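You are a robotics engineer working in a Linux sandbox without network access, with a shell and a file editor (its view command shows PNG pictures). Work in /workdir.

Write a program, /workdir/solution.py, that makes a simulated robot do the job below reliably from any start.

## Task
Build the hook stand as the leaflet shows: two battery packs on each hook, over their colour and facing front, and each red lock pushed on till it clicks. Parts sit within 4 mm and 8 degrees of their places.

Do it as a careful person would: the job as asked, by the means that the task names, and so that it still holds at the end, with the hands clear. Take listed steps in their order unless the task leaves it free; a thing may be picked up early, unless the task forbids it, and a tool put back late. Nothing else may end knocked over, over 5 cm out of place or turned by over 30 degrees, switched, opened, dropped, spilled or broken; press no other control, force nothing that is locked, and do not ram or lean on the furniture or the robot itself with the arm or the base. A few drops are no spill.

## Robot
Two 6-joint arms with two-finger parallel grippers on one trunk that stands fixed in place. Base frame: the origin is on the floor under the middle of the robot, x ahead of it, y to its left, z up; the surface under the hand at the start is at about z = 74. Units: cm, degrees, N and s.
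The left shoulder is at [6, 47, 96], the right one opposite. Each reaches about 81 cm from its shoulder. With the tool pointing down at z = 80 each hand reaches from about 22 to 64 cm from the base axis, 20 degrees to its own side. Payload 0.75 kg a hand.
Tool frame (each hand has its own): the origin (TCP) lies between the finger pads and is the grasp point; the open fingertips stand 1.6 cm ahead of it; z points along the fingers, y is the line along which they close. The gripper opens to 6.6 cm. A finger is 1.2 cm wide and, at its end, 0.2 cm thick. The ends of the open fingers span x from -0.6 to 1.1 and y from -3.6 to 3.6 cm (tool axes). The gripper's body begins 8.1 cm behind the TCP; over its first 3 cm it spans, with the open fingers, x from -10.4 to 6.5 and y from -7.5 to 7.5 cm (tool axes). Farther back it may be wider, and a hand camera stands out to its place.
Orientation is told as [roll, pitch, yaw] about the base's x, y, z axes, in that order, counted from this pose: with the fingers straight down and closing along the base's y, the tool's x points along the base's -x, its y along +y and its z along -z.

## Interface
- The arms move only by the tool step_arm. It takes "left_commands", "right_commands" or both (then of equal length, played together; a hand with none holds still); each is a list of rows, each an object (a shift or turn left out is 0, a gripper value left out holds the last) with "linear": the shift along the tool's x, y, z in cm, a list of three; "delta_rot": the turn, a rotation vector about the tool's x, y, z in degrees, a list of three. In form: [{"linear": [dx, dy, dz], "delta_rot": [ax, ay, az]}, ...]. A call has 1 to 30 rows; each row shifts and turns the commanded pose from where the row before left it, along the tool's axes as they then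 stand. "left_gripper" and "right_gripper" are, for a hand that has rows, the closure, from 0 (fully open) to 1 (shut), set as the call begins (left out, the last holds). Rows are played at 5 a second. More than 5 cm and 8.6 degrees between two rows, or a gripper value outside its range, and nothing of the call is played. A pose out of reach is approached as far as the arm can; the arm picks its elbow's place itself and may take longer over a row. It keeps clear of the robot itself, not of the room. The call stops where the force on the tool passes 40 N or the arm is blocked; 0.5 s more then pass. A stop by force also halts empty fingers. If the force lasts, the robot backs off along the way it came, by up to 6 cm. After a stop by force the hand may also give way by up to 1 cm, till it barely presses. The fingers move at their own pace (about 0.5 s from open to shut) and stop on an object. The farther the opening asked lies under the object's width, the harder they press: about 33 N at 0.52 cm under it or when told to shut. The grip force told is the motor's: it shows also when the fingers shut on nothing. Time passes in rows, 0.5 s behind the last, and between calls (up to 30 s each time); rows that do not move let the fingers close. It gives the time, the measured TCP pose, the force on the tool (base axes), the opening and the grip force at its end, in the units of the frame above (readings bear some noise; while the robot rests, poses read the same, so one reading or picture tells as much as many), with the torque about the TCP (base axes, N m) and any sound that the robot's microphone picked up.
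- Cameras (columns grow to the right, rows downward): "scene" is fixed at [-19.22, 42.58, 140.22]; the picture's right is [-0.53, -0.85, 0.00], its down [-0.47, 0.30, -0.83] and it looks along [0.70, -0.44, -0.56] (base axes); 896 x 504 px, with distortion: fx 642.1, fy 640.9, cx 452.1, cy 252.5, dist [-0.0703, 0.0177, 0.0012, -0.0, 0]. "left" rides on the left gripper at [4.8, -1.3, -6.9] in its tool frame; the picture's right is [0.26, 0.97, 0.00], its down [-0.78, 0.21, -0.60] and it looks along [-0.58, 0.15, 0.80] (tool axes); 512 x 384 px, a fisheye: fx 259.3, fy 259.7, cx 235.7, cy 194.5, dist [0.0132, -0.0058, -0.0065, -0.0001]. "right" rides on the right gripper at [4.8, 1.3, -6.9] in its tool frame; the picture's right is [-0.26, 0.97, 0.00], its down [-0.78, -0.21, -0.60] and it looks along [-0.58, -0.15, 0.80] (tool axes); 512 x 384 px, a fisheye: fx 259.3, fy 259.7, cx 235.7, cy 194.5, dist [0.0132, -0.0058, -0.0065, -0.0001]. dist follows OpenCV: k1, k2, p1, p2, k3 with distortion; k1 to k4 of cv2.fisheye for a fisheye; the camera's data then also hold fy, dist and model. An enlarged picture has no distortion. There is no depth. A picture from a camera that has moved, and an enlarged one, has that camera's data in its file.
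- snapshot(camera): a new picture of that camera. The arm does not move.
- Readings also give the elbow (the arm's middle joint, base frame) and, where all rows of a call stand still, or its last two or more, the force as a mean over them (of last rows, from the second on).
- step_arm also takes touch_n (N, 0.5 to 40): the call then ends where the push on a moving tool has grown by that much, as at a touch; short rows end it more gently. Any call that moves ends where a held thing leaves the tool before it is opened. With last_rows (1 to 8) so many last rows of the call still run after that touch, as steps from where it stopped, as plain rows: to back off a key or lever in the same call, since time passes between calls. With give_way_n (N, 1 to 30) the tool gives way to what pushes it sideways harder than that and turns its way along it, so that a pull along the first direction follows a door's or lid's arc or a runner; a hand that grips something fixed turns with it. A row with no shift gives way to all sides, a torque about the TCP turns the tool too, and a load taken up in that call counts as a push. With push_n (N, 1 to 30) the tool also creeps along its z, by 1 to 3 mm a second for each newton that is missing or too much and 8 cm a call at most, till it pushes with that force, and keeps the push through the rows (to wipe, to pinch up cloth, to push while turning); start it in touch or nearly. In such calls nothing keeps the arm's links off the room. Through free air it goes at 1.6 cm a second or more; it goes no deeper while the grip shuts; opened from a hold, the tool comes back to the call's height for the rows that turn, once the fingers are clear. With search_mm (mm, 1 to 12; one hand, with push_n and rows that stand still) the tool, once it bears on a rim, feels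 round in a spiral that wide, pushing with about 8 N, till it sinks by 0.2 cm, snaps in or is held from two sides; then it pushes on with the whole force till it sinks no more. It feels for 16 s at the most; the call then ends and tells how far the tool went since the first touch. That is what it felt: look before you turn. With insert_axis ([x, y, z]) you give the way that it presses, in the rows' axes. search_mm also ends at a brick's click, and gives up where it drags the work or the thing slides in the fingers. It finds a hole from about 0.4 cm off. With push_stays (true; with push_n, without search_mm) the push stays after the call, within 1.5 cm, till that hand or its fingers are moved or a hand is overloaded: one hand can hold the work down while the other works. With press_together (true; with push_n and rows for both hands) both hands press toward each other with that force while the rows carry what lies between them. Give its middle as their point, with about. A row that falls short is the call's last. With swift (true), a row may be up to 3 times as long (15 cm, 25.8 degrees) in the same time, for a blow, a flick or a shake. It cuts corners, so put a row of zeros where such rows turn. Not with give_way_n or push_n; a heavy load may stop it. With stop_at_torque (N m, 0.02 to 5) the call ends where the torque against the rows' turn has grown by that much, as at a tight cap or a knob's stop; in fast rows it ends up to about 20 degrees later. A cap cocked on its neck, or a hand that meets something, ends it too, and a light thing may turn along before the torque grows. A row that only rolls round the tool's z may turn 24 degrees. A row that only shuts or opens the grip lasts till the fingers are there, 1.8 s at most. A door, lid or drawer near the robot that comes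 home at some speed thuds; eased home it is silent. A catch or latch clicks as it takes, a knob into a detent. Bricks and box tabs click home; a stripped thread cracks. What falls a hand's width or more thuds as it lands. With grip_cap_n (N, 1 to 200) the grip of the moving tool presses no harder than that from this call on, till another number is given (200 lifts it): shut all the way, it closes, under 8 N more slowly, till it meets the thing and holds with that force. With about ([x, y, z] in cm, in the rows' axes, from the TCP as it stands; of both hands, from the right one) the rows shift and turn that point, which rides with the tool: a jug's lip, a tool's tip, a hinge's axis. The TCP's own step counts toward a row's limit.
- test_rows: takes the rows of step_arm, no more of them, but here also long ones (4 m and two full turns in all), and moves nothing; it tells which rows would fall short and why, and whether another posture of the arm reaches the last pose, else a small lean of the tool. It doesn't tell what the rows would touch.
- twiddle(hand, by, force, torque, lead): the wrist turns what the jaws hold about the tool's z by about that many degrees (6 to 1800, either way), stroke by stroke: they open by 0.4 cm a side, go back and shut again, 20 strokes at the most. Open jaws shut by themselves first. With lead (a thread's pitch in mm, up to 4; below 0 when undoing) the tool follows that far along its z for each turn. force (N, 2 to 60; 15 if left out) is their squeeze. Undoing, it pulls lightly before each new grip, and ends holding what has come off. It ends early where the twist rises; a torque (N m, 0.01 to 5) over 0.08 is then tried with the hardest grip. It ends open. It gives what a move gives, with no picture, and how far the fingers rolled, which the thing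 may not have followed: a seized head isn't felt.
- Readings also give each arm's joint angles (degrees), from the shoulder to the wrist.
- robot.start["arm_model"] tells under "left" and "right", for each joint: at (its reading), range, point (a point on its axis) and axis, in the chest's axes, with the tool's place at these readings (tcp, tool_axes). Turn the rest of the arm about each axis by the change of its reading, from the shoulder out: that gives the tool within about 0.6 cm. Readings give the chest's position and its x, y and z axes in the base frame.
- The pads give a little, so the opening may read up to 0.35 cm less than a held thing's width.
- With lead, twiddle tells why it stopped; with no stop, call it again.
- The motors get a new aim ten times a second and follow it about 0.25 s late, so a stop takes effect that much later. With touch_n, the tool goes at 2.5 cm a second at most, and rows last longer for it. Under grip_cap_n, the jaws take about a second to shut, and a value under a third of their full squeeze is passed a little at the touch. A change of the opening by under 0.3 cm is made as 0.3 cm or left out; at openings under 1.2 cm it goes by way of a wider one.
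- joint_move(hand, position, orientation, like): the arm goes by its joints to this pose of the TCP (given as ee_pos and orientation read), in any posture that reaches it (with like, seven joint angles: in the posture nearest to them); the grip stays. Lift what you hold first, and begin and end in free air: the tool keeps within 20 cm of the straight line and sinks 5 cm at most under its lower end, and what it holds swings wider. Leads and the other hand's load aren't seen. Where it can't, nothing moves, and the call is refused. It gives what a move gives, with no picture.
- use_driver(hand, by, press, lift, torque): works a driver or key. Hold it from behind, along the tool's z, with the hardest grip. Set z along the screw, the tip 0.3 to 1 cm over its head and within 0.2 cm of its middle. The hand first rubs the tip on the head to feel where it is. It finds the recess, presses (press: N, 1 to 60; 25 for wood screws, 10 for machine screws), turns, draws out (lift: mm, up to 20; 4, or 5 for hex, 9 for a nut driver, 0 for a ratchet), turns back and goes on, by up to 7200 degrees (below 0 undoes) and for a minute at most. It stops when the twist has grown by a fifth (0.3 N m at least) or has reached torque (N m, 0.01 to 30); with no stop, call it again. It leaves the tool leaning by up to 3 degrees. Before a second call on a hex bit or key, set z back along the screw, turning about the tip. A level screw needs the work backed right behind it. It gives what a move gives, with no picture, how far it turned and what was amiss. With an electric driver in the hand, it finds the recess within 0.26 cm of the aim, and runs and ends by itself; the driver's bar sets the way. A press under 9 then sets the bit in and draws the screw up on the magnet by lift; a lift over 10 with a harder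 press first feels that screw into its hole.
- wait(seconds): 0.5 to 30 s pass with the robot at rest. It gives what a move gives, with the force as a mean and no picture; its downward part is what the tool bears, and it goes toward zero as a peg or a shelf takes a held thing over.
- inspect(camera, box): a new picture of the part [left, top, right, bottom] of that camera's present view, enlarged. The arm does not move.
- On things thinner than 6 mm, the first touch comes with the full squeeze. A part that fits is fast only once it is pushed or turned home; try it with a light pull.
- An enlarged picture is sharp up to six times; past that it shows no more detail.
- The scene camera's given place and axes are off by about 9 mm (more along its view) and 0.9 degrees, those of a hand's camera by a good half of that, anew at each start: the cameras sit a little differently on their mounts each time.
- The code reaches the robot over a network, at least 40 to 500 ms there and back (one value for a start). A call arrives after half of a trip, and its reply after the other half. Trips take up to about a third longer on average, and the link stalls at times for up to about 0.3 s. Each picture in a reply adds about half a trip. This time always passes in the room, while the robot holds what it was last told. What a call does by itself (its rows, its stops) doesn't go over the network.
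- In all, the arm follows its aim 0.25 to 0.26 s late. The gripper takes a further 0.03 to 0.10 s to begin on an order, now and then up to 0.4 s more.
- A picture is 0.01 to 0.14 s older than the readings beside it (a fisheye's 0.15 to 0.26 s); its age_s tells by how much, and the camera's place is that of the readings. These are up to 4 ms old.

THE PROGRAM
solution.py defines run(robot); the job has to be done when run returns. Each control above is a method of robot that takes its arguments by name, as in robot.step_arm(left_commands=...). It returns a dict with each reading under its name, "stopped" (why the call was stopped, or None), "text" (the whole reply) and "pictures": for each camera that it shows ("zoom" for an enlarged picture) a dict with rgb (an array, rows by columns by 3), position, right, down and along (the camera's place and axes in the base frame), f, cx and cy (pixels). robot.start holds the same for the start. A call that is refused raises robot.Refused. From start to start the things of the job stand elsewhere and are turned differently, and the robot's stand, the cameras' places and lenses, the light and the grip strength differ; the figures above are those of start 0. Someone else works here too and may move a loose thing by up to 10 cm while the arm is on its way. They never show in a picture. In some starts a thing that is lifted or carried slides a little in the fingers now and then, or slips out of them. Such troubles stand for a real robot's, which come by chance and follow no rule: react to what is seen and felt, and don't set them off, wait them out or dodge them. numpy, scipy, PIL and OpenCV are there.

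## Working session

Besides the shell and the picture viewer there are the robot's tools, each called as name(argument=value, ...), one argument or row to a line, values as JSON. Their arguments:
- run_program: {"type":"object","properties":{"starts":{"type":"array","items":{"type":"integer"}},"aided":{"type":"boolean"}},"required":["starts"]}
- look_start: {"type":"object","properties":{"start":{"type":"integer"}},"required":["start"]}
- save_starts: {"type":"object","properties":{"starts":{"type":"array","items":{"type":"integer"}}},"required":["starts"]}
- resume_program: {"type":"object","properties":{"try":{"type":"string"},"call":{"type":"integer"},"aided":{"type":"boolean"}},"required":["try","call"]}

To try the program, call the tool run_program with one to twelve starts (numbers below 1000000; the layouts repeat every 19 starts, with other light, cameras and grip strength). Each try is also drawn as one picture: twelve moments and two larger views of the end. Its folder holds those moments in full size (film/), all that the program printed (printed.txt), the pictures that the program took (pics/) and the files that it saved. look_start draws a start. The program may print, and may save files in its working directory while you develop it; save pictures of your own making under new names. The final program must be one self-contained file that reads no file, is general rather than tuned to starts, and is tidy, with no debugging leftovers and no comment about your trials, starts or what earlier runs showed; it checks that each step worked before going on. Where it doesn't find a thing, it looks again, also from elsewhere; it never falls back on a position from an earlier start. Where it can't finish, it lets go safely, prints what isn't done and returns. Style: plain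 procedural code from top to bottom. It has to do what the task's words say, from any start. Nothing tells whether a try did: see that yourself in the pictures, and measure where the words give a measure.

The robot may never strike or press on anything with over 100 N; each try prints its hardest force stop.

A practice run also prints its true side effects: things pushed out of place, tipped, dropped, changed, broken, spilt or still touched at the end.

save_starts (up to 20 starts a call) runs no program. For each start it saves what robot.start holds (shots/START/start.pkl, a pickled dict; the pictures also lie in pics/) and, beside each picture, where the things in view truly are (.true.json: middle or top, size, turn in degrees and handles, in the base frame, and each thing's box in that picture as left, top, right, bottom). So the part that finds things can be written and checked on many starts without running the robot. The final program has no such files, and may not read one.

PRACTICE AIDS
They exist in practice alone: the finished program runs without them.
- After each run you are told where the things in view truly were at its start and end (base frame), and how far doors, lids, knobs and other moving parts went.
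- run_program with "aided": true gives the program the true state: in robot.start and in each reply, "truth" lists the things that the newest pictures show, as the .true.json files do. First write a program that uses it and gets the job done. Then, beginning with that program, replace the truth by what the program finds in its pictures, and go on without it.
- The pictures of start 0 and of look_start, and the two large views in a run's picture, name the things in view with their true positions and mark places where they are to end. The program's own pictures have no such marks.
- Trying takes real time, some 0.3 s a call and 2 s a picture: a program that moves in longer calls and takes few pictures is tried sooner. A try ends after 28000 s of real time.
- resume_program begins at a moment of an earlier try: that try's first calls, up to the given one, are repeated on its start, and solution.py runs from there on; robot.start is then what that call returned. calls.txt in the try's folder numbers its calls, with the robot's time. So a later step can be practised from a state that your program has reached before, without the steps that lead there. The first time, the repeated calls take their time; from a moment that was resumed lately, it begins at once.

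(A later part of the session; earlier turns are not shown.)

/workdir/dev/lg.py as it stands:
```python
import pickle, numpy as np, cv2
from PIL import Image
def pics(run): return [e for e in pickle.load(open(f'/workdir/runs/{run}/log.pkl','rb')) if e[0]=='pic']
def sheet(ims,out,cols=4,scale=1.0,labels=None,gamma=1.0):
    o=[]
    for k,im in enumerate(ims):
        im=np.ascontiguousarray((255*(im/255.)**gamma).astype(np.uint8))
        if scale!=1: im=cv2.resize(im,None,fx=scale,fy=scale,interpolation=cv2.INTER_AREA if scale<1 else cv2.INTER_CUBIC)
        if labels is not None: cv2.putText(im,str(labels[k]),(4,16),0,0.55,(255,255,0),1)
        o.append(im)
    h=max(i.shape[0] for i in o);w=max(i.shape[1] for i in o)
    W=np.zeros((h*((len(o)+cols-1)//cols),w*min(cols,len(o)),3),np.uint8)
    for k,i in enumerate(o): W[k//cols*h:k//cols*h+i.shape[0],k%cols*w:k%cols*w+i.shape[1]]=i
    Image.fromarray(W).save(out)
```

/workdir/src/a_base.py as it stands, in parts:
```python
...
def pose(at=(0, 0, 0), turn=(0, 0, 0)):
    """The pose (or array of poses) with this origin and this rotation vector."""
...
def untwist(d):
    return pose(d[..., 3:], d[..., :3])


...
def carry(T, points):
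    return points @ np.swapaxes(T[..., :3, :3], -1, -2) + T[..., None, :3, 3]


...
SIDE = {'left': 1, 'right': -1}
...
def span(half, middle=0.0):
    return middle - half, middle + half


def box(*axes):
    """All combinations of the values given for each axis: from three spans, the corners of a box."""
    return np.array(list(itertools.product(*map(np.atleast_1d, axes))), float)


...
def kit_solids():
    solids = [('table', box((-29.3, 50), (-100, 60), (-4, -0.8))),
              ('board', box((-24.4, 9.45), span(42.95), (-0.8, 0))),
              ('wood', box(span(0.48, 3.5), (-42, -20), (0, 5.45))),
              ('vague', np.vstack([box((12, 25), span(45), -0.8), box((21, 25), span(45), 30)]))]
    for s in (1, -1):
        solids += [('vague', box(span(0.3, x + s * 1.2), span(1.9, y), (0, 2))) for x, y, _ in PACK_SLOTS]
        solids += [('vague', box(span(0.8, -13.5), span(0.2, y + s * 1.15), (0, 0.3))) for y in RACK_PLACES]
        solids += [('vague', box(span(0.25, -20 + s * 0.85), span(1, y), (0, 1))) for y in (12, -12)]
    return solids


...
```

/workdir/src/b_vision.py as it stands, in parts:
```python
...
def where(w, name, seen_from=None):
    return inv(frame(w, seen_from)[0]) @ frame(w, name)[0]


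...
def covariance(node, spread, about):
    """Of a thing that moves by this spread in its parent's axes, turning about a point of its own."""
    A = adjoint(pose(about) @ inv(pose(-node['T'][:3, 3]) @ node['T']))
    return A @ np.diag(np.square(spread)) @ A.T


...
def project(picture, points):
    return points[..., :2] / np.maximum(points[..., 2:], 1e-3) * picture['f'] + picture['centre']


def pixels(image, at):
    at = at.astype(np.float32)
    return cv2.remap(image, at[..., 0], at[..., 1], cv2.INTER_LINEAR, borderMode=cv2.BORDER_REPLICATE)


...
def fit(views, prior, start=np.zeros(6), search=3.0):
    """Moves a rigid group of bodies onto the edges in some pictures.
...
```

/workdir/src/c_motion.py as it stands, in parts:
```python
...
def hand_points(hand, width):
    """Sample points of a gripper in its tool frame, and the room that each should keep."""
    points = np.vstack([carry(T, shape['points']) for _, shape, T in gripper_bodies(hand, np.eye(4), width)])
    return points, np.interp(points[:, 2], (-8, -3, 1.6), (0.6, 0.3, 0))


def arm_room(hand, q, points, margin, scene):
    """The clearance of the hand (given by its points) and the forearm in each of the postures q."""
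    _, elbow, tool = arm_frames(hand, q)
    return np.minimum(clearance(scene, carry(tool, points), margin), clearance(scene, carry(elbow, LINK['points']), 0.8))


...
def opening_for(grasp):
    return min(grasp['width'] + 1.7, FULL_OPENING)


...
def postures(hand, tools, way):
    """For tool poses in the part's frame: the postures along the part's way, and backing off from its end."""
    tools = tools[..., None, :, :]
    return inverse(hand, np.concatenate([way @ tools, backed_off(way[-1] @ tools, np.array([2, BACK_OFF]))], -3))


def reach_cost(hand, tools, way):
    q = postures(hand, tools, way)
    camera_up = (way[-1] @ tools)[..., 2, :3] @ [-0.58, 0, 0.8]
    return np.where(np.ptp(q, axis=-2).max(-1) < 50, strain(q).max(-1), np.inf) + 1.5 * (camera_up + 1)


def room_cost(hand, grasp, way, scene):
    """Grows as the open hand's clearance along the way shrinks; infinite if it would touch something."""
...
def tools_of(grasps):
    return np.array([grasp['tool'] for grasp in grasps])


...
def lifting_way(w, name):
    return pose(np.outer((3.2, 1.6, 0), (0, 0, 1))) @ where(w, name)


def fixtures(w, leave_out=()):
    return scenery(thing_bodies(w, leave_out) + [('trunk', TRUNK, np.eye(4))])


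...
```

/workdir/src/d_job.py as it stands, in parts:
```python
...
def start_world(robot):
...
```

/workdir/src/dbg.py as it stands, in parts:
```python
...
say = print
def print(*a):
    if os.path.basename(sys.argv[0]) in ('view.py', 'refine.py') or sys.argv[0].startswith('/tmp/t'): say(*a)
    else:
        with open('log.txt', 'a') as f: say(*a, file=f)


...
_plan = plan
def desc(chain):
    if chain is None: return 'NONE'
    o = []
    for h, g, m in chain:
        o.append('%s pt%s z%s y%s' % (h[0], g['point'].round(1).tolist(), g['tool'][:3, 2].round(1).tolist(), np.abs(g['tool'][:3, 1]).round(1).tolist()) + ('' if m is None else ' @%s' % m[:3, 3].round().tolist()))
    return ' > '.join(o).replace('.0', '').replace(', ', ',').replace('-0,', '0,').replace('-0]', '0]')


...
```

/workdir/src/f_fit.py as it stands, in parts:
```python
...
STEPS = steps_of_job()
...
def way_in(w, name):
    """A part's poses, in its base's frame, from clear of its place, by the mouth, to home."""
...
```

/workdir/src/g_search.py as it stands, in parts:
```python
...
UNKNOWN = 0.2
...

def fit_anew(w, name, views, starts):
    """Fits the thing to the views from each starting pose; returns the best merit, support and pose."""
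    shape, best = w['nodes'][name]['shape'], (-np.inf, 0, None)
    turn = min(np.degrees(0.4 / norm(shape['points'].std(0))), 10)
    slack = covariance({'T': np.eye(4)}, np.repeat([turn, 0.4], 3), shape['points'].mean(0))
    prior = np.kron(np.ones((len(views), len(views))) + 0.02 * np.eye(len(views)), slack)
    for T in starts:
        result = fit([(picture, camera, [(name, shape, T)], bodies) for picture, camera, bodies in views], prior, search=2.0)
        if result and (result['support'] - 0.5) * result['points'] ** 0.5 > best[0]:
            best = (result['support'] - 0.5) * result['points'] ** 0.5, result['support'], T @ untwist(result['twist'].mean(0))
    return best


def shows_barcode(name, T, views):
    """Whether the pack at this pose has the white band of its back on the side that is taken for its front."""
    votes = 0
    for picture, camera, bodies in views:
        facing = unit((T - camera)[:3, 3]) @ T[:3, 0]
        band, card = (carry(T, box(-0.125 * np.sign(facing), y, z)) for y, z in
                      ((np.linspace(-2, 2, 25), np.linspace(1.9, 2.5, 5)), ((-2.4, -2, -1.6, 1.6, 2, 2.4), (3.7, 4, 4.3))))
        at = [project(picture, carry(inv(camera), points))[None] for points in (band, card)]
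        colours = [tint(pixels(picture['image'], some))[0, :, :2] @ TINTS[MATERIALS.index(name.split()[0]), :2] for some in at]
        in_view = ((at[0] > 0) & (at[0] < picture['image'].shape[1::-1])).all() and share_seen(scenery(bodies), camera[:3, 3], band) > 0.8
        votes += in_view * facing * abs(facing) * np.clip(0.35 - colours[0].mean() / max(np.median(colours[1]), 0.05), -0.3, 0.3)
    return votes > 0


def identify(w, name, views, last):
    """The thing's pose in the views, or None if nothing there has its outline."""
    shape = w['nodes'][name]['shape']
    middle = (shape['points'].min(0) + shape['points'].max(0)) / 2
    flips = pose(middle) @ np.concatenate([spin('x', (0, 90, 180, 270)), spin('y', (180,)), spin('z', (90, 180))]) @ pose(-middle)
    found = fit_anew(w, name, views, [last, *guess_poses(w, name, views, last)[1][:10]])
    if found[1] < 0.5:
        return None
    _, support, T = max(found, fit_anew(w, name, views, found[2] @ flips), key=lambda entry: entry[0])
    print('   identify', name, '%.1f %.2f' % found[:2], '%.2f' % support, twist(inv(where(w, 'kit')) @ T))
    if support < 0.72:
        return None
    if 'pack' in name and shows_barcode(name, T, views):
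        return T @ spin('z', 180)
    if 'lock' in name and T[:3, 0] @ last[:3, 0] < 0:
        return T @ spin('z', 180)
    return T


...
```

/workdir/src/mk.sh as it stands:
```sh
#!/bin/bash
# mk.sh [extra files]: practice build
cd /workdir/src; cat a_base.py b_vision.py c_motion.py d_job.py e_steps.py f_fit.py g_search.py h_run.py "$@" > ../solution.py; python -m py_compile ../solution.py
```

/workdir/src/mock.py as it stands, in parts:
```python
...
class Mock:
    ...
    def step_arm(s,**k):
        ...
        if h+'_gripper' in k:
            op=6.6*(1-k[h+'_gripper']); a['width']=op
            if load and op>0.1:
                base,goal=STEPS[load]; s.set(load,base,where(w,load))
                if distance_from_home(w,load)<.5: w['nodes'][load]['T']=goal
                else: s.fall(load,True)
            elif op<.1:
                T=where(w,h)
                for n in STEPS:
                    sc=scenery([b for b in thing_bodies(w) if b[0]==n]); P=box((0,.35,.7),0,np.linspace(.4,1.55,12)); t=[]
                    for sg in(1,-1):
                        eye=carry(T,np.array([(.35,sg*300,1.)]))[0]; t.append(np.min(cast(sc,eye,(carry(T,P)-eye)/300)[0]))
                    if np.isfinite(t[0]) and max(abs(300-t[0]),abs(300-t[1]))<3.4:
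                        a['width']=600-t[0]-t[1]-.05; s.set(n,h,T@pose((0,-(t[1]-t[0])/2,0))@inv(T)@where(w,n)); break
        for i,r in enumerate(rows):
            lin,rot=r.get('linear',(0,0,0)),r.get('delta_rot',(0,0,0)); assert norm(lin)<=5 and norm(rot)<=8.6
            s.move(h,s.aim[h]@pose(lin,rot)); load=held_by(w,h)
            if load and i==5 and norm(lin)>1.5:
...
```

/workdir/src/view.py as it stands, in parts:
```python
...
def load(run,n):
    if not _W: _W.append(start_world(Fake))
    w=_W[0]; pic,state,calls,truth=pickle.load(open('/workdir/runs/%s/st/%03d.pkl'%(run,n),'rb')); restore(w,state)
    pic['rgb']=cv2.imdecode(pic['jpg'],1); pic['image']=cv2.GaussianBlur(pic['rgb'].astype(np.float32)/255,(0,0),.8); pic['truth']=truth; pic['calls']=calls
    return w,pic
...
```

View /tmp/a.png

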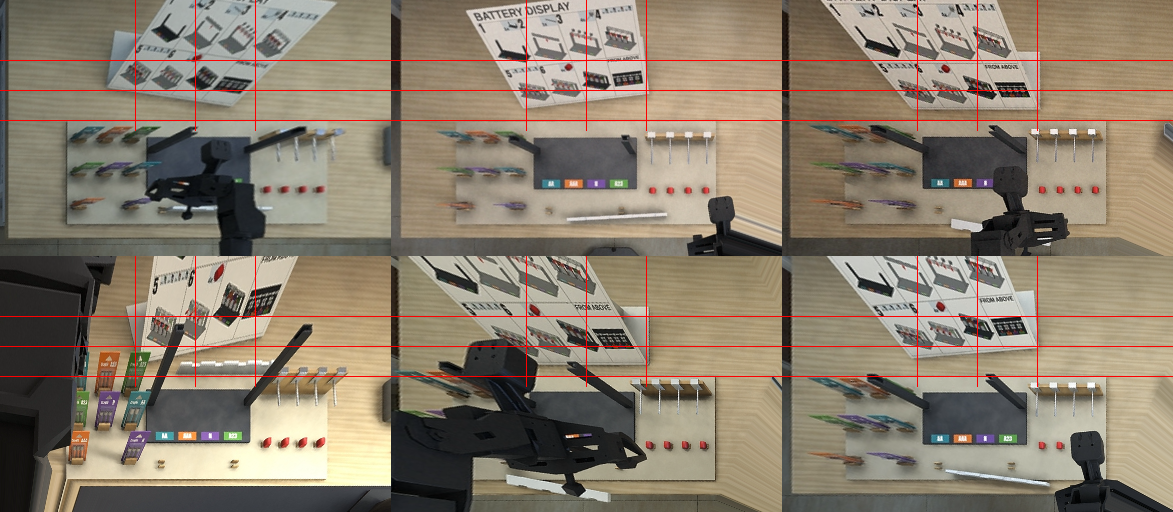

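```bash
cd /workdir/src; python - <<'EOF'
s=open('a_base.py').read()
s=s.replace("('vague', np.vstack([box((12, 25), span(45), -0.8), box((21, 25), span(45), 30)]))]","('vague', np.vstack([box((13, 38), (-26, 33), -0.8), box((22, 30), (-26, 33), 30)]))]")
open('a_base.py','w').write(s)
s=open('g_search.py').read()
old=s[s.index("def fit_anew("):s.index("def shows_barcode(")]
new='''def evidence(views, points):
    """How strange the pixels at these points are, of those that tell anything; a half if none does."""
    values = [np.full(8, 0.5)]
    for picture, camera, bodies in views:
        at = project(picture, carry(inv(camera), points))
        value = pixels(picture['strange'], at[None])[0]
        values.append(value[((at > 0) & (at < picture['strange'].shape[::-1])).all(1) & (np.abs(value - UNKNOWN) > 0.01)])
    return np.concatenate(values).mean()


def fit_anew(w, name, views, starts):
    """Fits the thing to the views from each starting pose; returns the best merit, support and pose."""
    shape, best = w['nodes'][name]['shape'], (0, 0, None)
    turn = min(np.degrees(0.4 / norm(shape['points'].std(0))), 10)
    slack = covariance({'T': np.eye(4)}, np.repeat([turn, 0.4], 3), shape['points'].mean(0))
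    prior = np.kron(np.ones((len(views), len(views))) + 0.02 * np.eye(len(views)), slack)
    for T in starts:
        result = fit([(picture, camera, [(name, shape, T)], bodies) for picture, camera, bodies in views], prior, search=2.0)
        if result:
            T = T @ untwist(result['twist'].mean(0))
            strange = evidence(views, carry(T, shape['points']))
            merit = (result['support'] - 0.5) * result['points'] ** 0.5 * (strange + 0.5)
            if merit > best[0] and strange > 0.4:
                best = merit, result['support'], T, strange
    return best


'''
s=s.replace(old,new)
s=s.replace("    _, support, T = max(found, fit_anew(w, name, views, found[2] @ flips), key=lambda entry: entry[0])\n    print('   identify', name, '%.1f %.2f' % found[:2], '%.2f' % support,","    merit, support, T, strange = max(found, fit_anew(w, name, views, found[2] @ flips), key=lambda entry: entry[0])\n    print('   identify', name, '%.1f %.2f' % found[:2], '%.1f %.2f ev %.2f' % (merit, support, strange),")
open('g_search.py','w').write(s)
EOF
./mk.sh dbg.py; cd ..; export OMP_NUM_THREADS=1 OPENBLAS_NUM_THREADS=1; (timeout 560 python src/mock.py 8 drop:teal_pack_1 nudge:lock_1 drop:lock_2 slide:orange_pack_1 > /tmp/m8.txt 2>&1) & (timeout 560 python src/mock.py 9 nudge:stand drop:crossbar nudge:hook_3 drop:purple_pack_1 gone:green_pack_1 > /tmp/m9.txt 2>&1); wait; tail -n 12 /tmp/m8.txt /tmp/m9.txt | cut -c1-120; grep -h -E "SETB|found" runs/mock_start[89]/log.txt | cut -c1-150 | head -30
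```

```text
==> /tmp/m8.txt <==
EVENT nudge lock 1
EVENT slide orange pack 1
Not done: lock 1, lock 2, lock 3, lock 4 (the left hand missed the lock 1). [c1077 p568 303s cpu236]
truly off: ['lock 2', 'lock 3', 'lock 4'] unused [['drop', 'teal pack 1'], ['drop', 'lock 2']]

==> /tmp/m9.txt <==
Not done: crossbar, hook 1, hook 2, hook 3, hook 4, teal pack 1, orange pack 1, purple pack 1, green pack 1, teal pack 2
truly off: ['crossbar', 'hook 1', 'hook 2'] unused [['nudge', 'stand'], ['drop', 'crossbar'], ['nudge', 'hook 3'], ['dro
found crossbar on kit at [ 33.57 -18.51  74.78] x [ 0. -0.  1.] z [ 1.  -0.2 -0. ] None [c34 p14 11s cpu10]
SETBACK the left hand missed the green pack 2 [c703 p385 186s cpu139] [6.6, 6.6]
found green pack 2 on kit at [66.94 12.07 79.55] x [ 1. -0.  0.] z [-0. -0.  1.] None [c759 p420 211s cpu161]
SETBACK the left hand missed the green pack 2 [c771 p425 215s cpu165] [6.6, 6.6]
found green pack 2 on kit at [61.79 12.14 79.59] x [ 1. -0.  0.] z [-0. -0.  1.] None [c781 p432 220s cpu169]
SETBACK the lock 1 is not where it was thought to be [c850 p471 242s cpu185] [1.96, 3.4999999999999996]
found lock 1 on kit at [ 47.19 -28.82  75.73] x [ 1.  0. -0.] z [0.  0.9 0.5] None [c860 p478 246s cpu189]
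SETBACK the left hand missed the lock 1 [c920 p508 260s cpu199] [3.4999999999999996, 0.0]
found lock 1 on hook 1 at [51.36  1.1  90.46] x [ 1.  0. -0.] z [ 0.  -0.1  1. ] None [c934 p515 265s cpu203]
SETBACK the left hand missed the lock 1 [c952 p520 269s cpu207] [3.4999999999999996, 0.0]
found lock 1 on hook 1 at [51.32  1.09 90.45] x [1.  0.  0.1] z [-0.1 -0.1  1. ] None [c966 p527 274s cpu211]
SETBACK the left hand missed the lock 1 [c982 p532 278s cpu214] [3.4999999999999996, 0.0]
found lock 1 on hook 1 at [51.32  1.1  90.45] x [1.  0.  0.1] z [-0.1 -0.1  1. ] None [c996 p539 282s cpu218]
SETBACK the left hand missed the lock 1 [c1012 p544 286s cpu222] [3.4999999999999996, 0.0]
found lock 1 on hook 1 at [51.32  1.1  90.46] x [1.  0.  0.1] z [-0.1 -0.1  1. ] None [c1026 p551 291s cpu226]
SETBACK the left hand missed the lock 1 [c1042 p556 294s cpu228] [3.4999999999999996, 0.0]
found lock 1 on hook 1 at [51.32  1.1  90.46] x [1.  0.  0.1] z [-0.1 -0.1  1. ] None [c1056 p563 299s cpu233]
SETBACK the left hand missed the lock 1 [c1072 p568 303s cpu236] [3.4999999999999996, 0.0]
found crossbar on kit at [62.04 -7.83 74.07] x [-0. -0. -1.] z [-1.  0.  0.] None [c78 p38 35s cpu31]
SETBACK no hand can take the crossbar to its place [c78 p38 35s cpu31] [6.6, 6.6]
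found crossbar on kit at [61.33 -9.42 75.57] x [1. 0. 0.] z [-0.  0.  1.] None [c98 p51 50s cpu44]
SETBACK no hand can take the crossbar to its place [c98 p51 50s cpu44] [6.6, 6.6]
found crossbar on kit at [61.34 -9.41 75.55] x [1. 0. 0.] z [-0.  0.  1.] None [c106 p56 54s cpu48]
SETBACK no hand can take the crossbar to its place [c106 p56 54s cpu48] [6.6, 6.6]
found crossbar on kit at [61.34 -9.42 75.55] x [1. 0. 0.] z [-0.  0.  1.] None [c114 p61 59s cpu52]
SETBACK no hand can take the crossbar to its place [c114 p61 59s cpu52] [6.6, 6.6]
found crossbar on kit at [61.34 -9.42 75.55] x [1. 0. 0.] z [-0.  0.  1.] None [c122 p66 63s cpu56]
SETBACK no hand can take the crossbar to its place [c122 p66 63s cpu56] [6.6, 6.6]
found crossbar on kit at [61.34 -9.42 75.55] x [1. 0. 0.] z [-0.  0.  1.] None [c130 p71 68s cpu60]
SETBACK no hand can take the crossbar to its place [c130 p71 68s cpu60] [6.6, 6.6]
```

```bash
cd /workdir; python - <<'EOF'
s=open('src/mock.py').read()
s=s.replace("for n in STEPS:\n                    sc=","for n in list(STEPS)[::-1]:\n                    sc=")
open('src/mock.py','w').write(s)
EOF
head -22 runs/mock_start9/log.txt | cut -c1-150; cat > /tmp/t8.py <<'EOF'
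import sys; sys.path.insert(0,'/workdir/src')
from view import *
from view import _plan
w=start_world(Fake); w['nodes']['kit']['T']=pose((50.8,0,74.8)); w['nodes']['crossbar']['T']=pose((10.5,-9.4,-.8),(0,0,1))
name='crossbar'; kind=w['nodes'][name]['kind']; sc=fixtures(w,[name]); way=lifting_way(w,name)
for hand in SIDE:
    c=reach_cost(hand,tools_of(kind['grasps']),way); say(hand,np.isfinite(c).sum(),len(c))
    for k in np.argsort(c)[:np.isfinite(c).sum()][:14]:
        g=kind['grasps'][k]; q=postures(hand,g['tool'],way); P,m=hand_points(hand,opening_for(g)); r=arm_room(hand,q,P,m,sc)
        say('  %.1f'%c[k],desc([(hand,g,None)]),g['tool'][:3,0].round(1),r.round(2),room_cost(hand,g,way,sc))
say(desc(_plan(w,name,where(w,'stand')@way_in(w,name))[1]))
EOF
python /tmp/t8.py
```

```text
== survey [c28 p10 7s cpu6]
search crossbar [c28 p10 7s cpu6]
   patch 0 2 0.33 [ -1.4  122.63  -7.27   8.4   -1.67   2.38] 2 [c31 p12 8s cpu7]
   patch 1 2 0.32 [  -2.71 -119.29    0.65   13.07   -5.96    1.58] 2 [c42 p18 14s cpu12]
   patch 2 2 0.75 [149.28   2.13 -98.52  12.83 -10.87   2.23] 2 [c53 p24 21s cpu18]
   patch 3 2 0.13 [ -9.99 -93.17  -9.8   -6.89  15.31  -0.13] 0 [c64 p30 27s cpu24]
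   patch 4 2 0.27 [ 92.51 -81.02 -54.51   6.76 -26.61  15.57] 1 [c68 p32 28s cpu25]
   identify crossbar 1.9 0.66 1.9 0.66 ev 0.74 [-125.83   -2.78  128.31   12.41  -11.12    0.05]
   patch 5 2 0.29 [-146.42   -8.18   93.21   12.87    7.07    2.72] 2 [c75 p36 33s cpu29]
   identify crossbar 2.8 0.82 3.2 0.86 ev 0.62 [ 123.73   -1.04 -130.41   12.74   -7.82   -0.78]
found crossbar on kit at [62.04 -7.83 74.07] x [-0. -0. -1.] z [-1.  0.  0.] None [c78 p38 35s cpu31]
plan crossbar inf NONE  [c78 p38 35s cpu31]
SETBACK no hand can take the crossbar to its place [c78 p38 35s cpu31] [6.6, 6.6]
== setback crossbar [c78 p38 35s cpu31]
search crossbar [c80 p39 36s cpu31]
   patch 0 2 0.27 [101.54 -61.1  -33.23   6.35 -26.9   15.3 ] 2 [c83 p41 37s cpu33]
   patch 1 2 0.53 [   0.07 -117.92   -1.35   13.4    -7.96    0.98] 2 [c92 p47 44s cpu39]
   identify crossbar 9.4 0.99 9.5 0.99 ev 0.95 [-0.04 -0.32  0.97 10.52 -9.41 -0.79]
found crossbar on kit at [61.33 -9.42 75.57] x [1. 0. 0.] z [-0.  0.  1.] None [c98 p51 50s cpu44]
plan crossbar inf NONE  [c98 p51 50s cpu44]
SETBACK no hand can take the crossbar to its place [c98 p51 50s cpu44] [6.6, 6.6]
== setback crossbar [c98 p51 50s cpu44]
left 0 134
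right 4 134
  1.8 r pt[0,-7.4,1.6] z[0.7,0.7,0] y[0,0,1] [-0.7  0.7 -0. ] [-1.84 -2.16 -2.18 -2.18 -2.18] inf
  1.8 r pt[0,-7.4,1.6] z[0.7,0.7,0] y[0,0,1] [ 0.7 -0.7  0. ] [-1.84 -2.16 -2.18 -2.18 -2.18] inf
  2.0 r pt[0,-7.4,1.6] z[1,0.3,0] y[0,0,1] [ 0.3 -1.   0. ] [-1.84 -2.16 -2.18 -2.18 -2.18] inf
  2.1 r pt[0,-7.4,1.6] z[1,0.3,0] y[0,0,1] [-0.3  1.  -0. ] [-1.84 -2.16 -2.18 -2.18 -2.18] inf
NONE
```

```bash
cd /workdir; cat >> /tmp/t8.py <<'EOF'
for g in kind['grasps']:
    if g['width']==1 and g['point'][1]<-1: say(desc([('r',g,None)]),g['tool'][:3,0].round(1),postures('right',g['tool'],way)[[2,4]].round(0).tolist())
EOF
python /tmp/t8.py | tail -n +8
```

```text
r pt[0,-7.4,1.4] z[0,-0.7,-0.7] y[1,0,0] [-0.   0.7 -0.7] [[39.0, 83.0, 11.0, -37.0, 113.0, 122.0], [41.0, 80.0, 11.0, -37.0, 116.0, 122.0]]
r pt[0,-7.4,1.4] z[0,-0.5,-0.9] y[1,0,0] [-0.  -0.9  0.5] [[37.0, 81.0, 11.0, -25.0, 105.0, -57.0], [38.0, 78.0, 11.0, -25.0, 109.0, -57.0]]
r pt[0,-7.4,1.4] z[0,-0.5,-0.9] y[1,0,0] [-0.   0.9 -0.5] [[36.0, 80.0, 11.0, -25.0, 105.0, 122.0], [38.0, 77.0, 11.0, -25.0, 109.0, 122.0]]
r pt[0,-7.4,1.4] z[0,-0.3,-1] y[1,0,0] [-0.  -1.   0.3] [[33.0, 79.0, 11.0, -13.0, 98.0, -59.0], [34.0, 75.0, 11.0, -13.0, 102.0, -59.0]]
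r pt[0,-7.4,1.4] z[0,-0.3,-1] y[1,0,0] [-0.   1.  -0.3] [[33.0, 79.0, 11.0, -13.0, 98.0, 121.0], [33.0, 75.0, 11.0, -13.0, 102.0, 121.0]]
r pt[0,-7.4,1.4] z[0,0,-1] y[1,0,0] [-0. -1. -0.] [[29.0, 78.0, 11.0, 0.0, 91.0, -62.0], [29.0, 74.0, 11.0, 0.0, 95.0, -62.0]]
r pt[0,-7.4,1.4] z[0,0,-1] y[1,0,0] [-0.  1.  0.] [[28.0, 78.0, 11.0, 0.0, 91.0, 117.0], [28.0, 74.0, 11.0, 0.0, 95.0, 117.0]]
r pt[0,-7.4,1.4] z[0,0.3,-1] y[1,0,0] [-0.  -1.  -0.3] [[24.0, 79.0, 11.0, 14.0, 84.0, -67.0], [23.0, 75.0, 11.0, 14.0, 88.0, -67.0]]
r pt[0,-7.4,1.4] z[0,0.3,-1] y[1,0,0] [-0.   1.   0.3] [[24.0, 79.0, 11.0, 14.0, 84.0, 112.0], [23.0, 70.0, 21.0, 14.0, 83.0, 111.0]]
r pt[0,-7.4,1.4] z[0,0.5,-0.9] y[1,0,0] [-0.  -0.9 -0.5] [[20.0, 68.0, 37.0, 31.0, 68.0, -81.0], [18.0, 62.0, 42.0, 31.0, 70.0, -83.0]]
r pt[0,-7.4,1.4] z[0,0.5,-0.9] y[1,0,0] [-0.   0.9  0.5] [[19.0, 68.0, 38.0, 31.0, 67.0, 98.0], [17.0, 61.0, 43.0, 31.0, 69.0, 96.0]]
r pt[0,-7.4,1.4] z[0,0.7,-0.7] y[1,0,0] [-0.  -0.7 -0.7] [[15.0, 68.0, 45.0, 49.0, 65.0, -97.0], [12.0, 62.0, 50.0, 49.0, 67.0, -98.0]]
r pt[0,-7.4,1.4] z[0,0.7,-0.7] y[1,0,0] [-0.   0.7  0.7] [[15.0, 68.0, 45.0, 50.0, 64.0, 83.0], [12.0, 62.0, 51.0, 49.0, 67.0, 81.0]]
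r pt[0,-7.4,1.4] z[0,0.9,-0.5] y[1,0,0] [-0.  -0.5 -0.9] [[12.0, 71.0, 46.0, 67.0, 68.0, -110.0], [8.0, 66.0, 51.0, 66.0, 71.0, -112.0]]
r pt[0,-7.4,1.4] z[0,0.9,-0.5] y[1,0,0] [-0.   0.5  0.9] [[12.0, 72.0, 46.0, 67.0, 68.0, 70.0], [8.0, 67.0, 51.0, 66.0, 71.0, 68.0]]
r pt[0,-7.4,1.4] z[0,1,-0.3] y[1,0,0] [-0.  -0.3 -1. ] [[10.0, 79.0, 41.0, 81.0, 75.0, -117.0], [6.0, 75.0, 46.0, 79.0, 78.0, -120.0]]
```

```bash
cd /workdir; python - <<'EOF'
import pickle
s=pickle.load(open('shots/9/start.pkl','rb'))
m=s['arm_model']['right']
print([j['range'] for j in m['joints']] if isinstance(m,dict) and 'joints' in m else m)
EOF
grep -h "plan crossbar" runs/0*/log.txt | grep -v "width 0.9" | cut -c1-70 | sort | uniq -c | sort -rn | head
```

```text
{'at': [54.63, 29.13, 0.0, 64.68, 0.03, 87.61, 54.22], 'range': [[-175.0, 175.0], [-104.0, 70.0], [0.0, 0.0], [2.0, 178.0], [-175.0, 175.0], [-105.0, 126.0], [-175.0, 175.0]], 'point': [[6.0, -47.0, -4.81], [6.0, -47.0, 0.0], [6.0, -47.0, 0.0], [17.46, -30.85, 23.31], [29.02, -14.58, 21.98], [34.79, -6.44, 21.31], [34.64, -6.65, 10.84]], 'axis': [[0.0, 0.0, 1.0], [-0.8154, 0.5789, 0.0], [0.0, 0.0, 0.0], [-0.8154, 0.5789, 0.0], [0.5776, 0.8136, -0.0665], [-0.8154, 0.5789, 0.0004], [-0.0147, -0.0199, -0.9997]], 'slides': [False, False, False, False, False, False, False], 'tcp': [34.51, -6.84, 1.35], 'tool_axes': [[-0.9999, -0.0061, 0.014], [-0.0064, 0.9998, -0.0198], [-0.0139, -0.0199, -0.9997]]}
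      4 plan crossbar 6.5 r pt[0,-7.4,1.4] z[0,0.5,-0.9] y[1,0,0] > l pt[0,0,1
      2 plan crossbar 0.9 r pt[0,0,1.4] z[0,0.5,-0.9] y[1,0,0] width 6.61 [c27
      2 plan crossbar 0.2 r pt[0,0,1.4] z[0,-0.3,-1] y[1,0,0] width 6.61 [c27 
      1 plan crossbar 1.6 l pt[0,0,1.6] z[1,-0.3,0] y[0,0,1] width 3.04 [c52 p
      1 plan crossbar 1.5 l pt[0,0,1.6] z[1,-0.3,0] y[0,0,1] width 3.04 [c61 p
      1 plan crossbar 1.5 l pt[0,0,1.6] z[1,-0.3,0] y[0,0,1] width 3.03 [c63 p
      1 plan crossbar 1.5 l pt[0,0,1.6] z[1,-0.2,0] y[0,0,1] width 3.06 [c53 p
      1 plan crossbar 1.5 l pt[0,0,1.4] z[0,-0.5,-0.9] y[1,0,0] width 6.58 [c2
      1 plan crossbar 1.3 l pt[0,0,1.4] z[0,-0.5,-0.9] y[1,0,0] width 6.58 [c2
      1 plan crossbar 0.4 r pt[0,0,1.4] z[0,0.5,-0.9] y[1,0,0] width 6.59 [c27
```

```bash
cd /workdir; S=0.45 python /tmp/t6.py mock_start9 crossbar 24 25 26 12
```

```text
2.0752627849578857
1.0321893692016602
0.39 [   0.62 -112.     -1.16   13.13   -8.43    1.82]
0.38 [151.11   7.33 -95.35  12.91 -11.34   2.12]
0.38 [ 128.85    2.22 -123.17   13.31  -11.36    0.91]
0.37 [   2.25 -120.02   -2.08   12.5    -7.95    2.66]
1.8265032768249512
```

View /tmp/a.png

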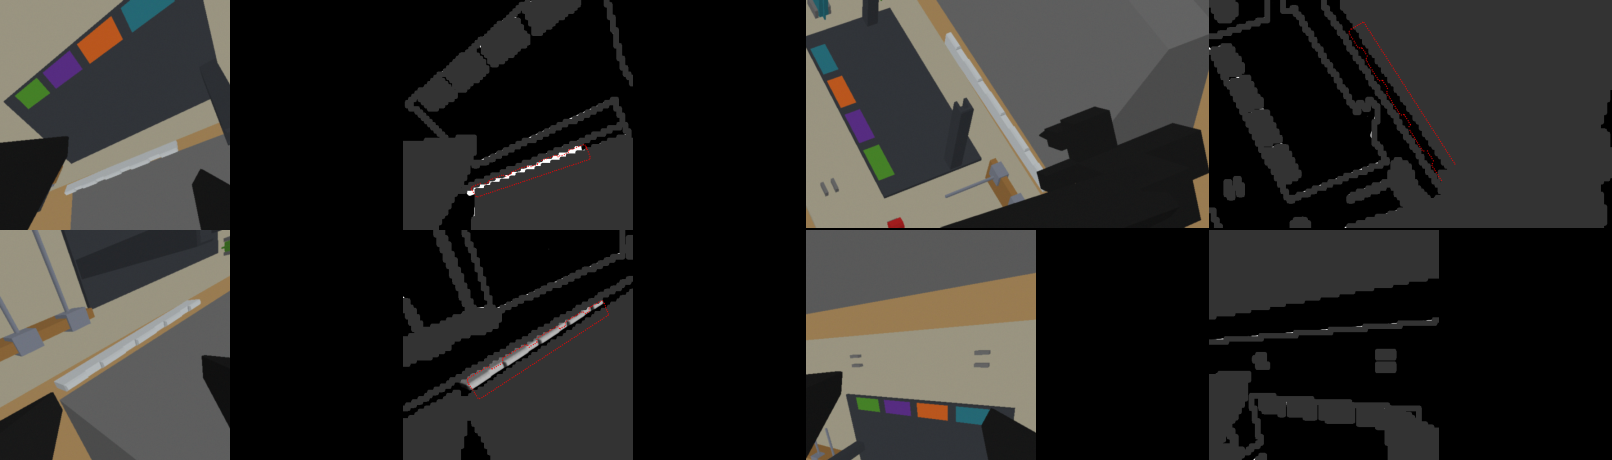

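```bash
cd /workdir; ls src; wc -l src/*.py; cat src/mk.sh
```

```text
a_base.py
b_vision.py
c_motion.py
count.txt
crop.py
d_job.py
dbg.py
e_steps.py
errs.py
f_fit.py
g_search.py
h_run.py
mk.sh
mock.py
refine.py
resume.txt
slides.py
view.py
x_a.py
x_b.py
x_c.py
x_d.py
x_e.py
x_f.py
   318 src/a_base.py
   370 src/b_vision.py
   393 src/c_motion.py
     6 src/crop.py
    95 src/d_job.py
   156 src/dbg.py
   204 src/e_steps.py
    28 src/errs.py
   230 src/f_fit.py
   200 src/g_search.py
   124 src/h_run.py
   100 src/mock.py
    49 src/refine.py
    21 src/slides.py
    36 src/view.py
     9 src/x_a.py
    29 src/x_b.py
    23 src/x_c.py
    14 src/x_d.py
    49 src/x_e.py
    40 src/x_f.py
  2494 total
#!/bin/bash
# mk.sh [extra files]: practice build
cd /workdir/src; cat a_base.py b_vision.py c_motion.py d_job.py e_steps.py f_fit.py g_search.py h_run.py "$@" > ../solution.py; python -m py_compile ../solution.py
```

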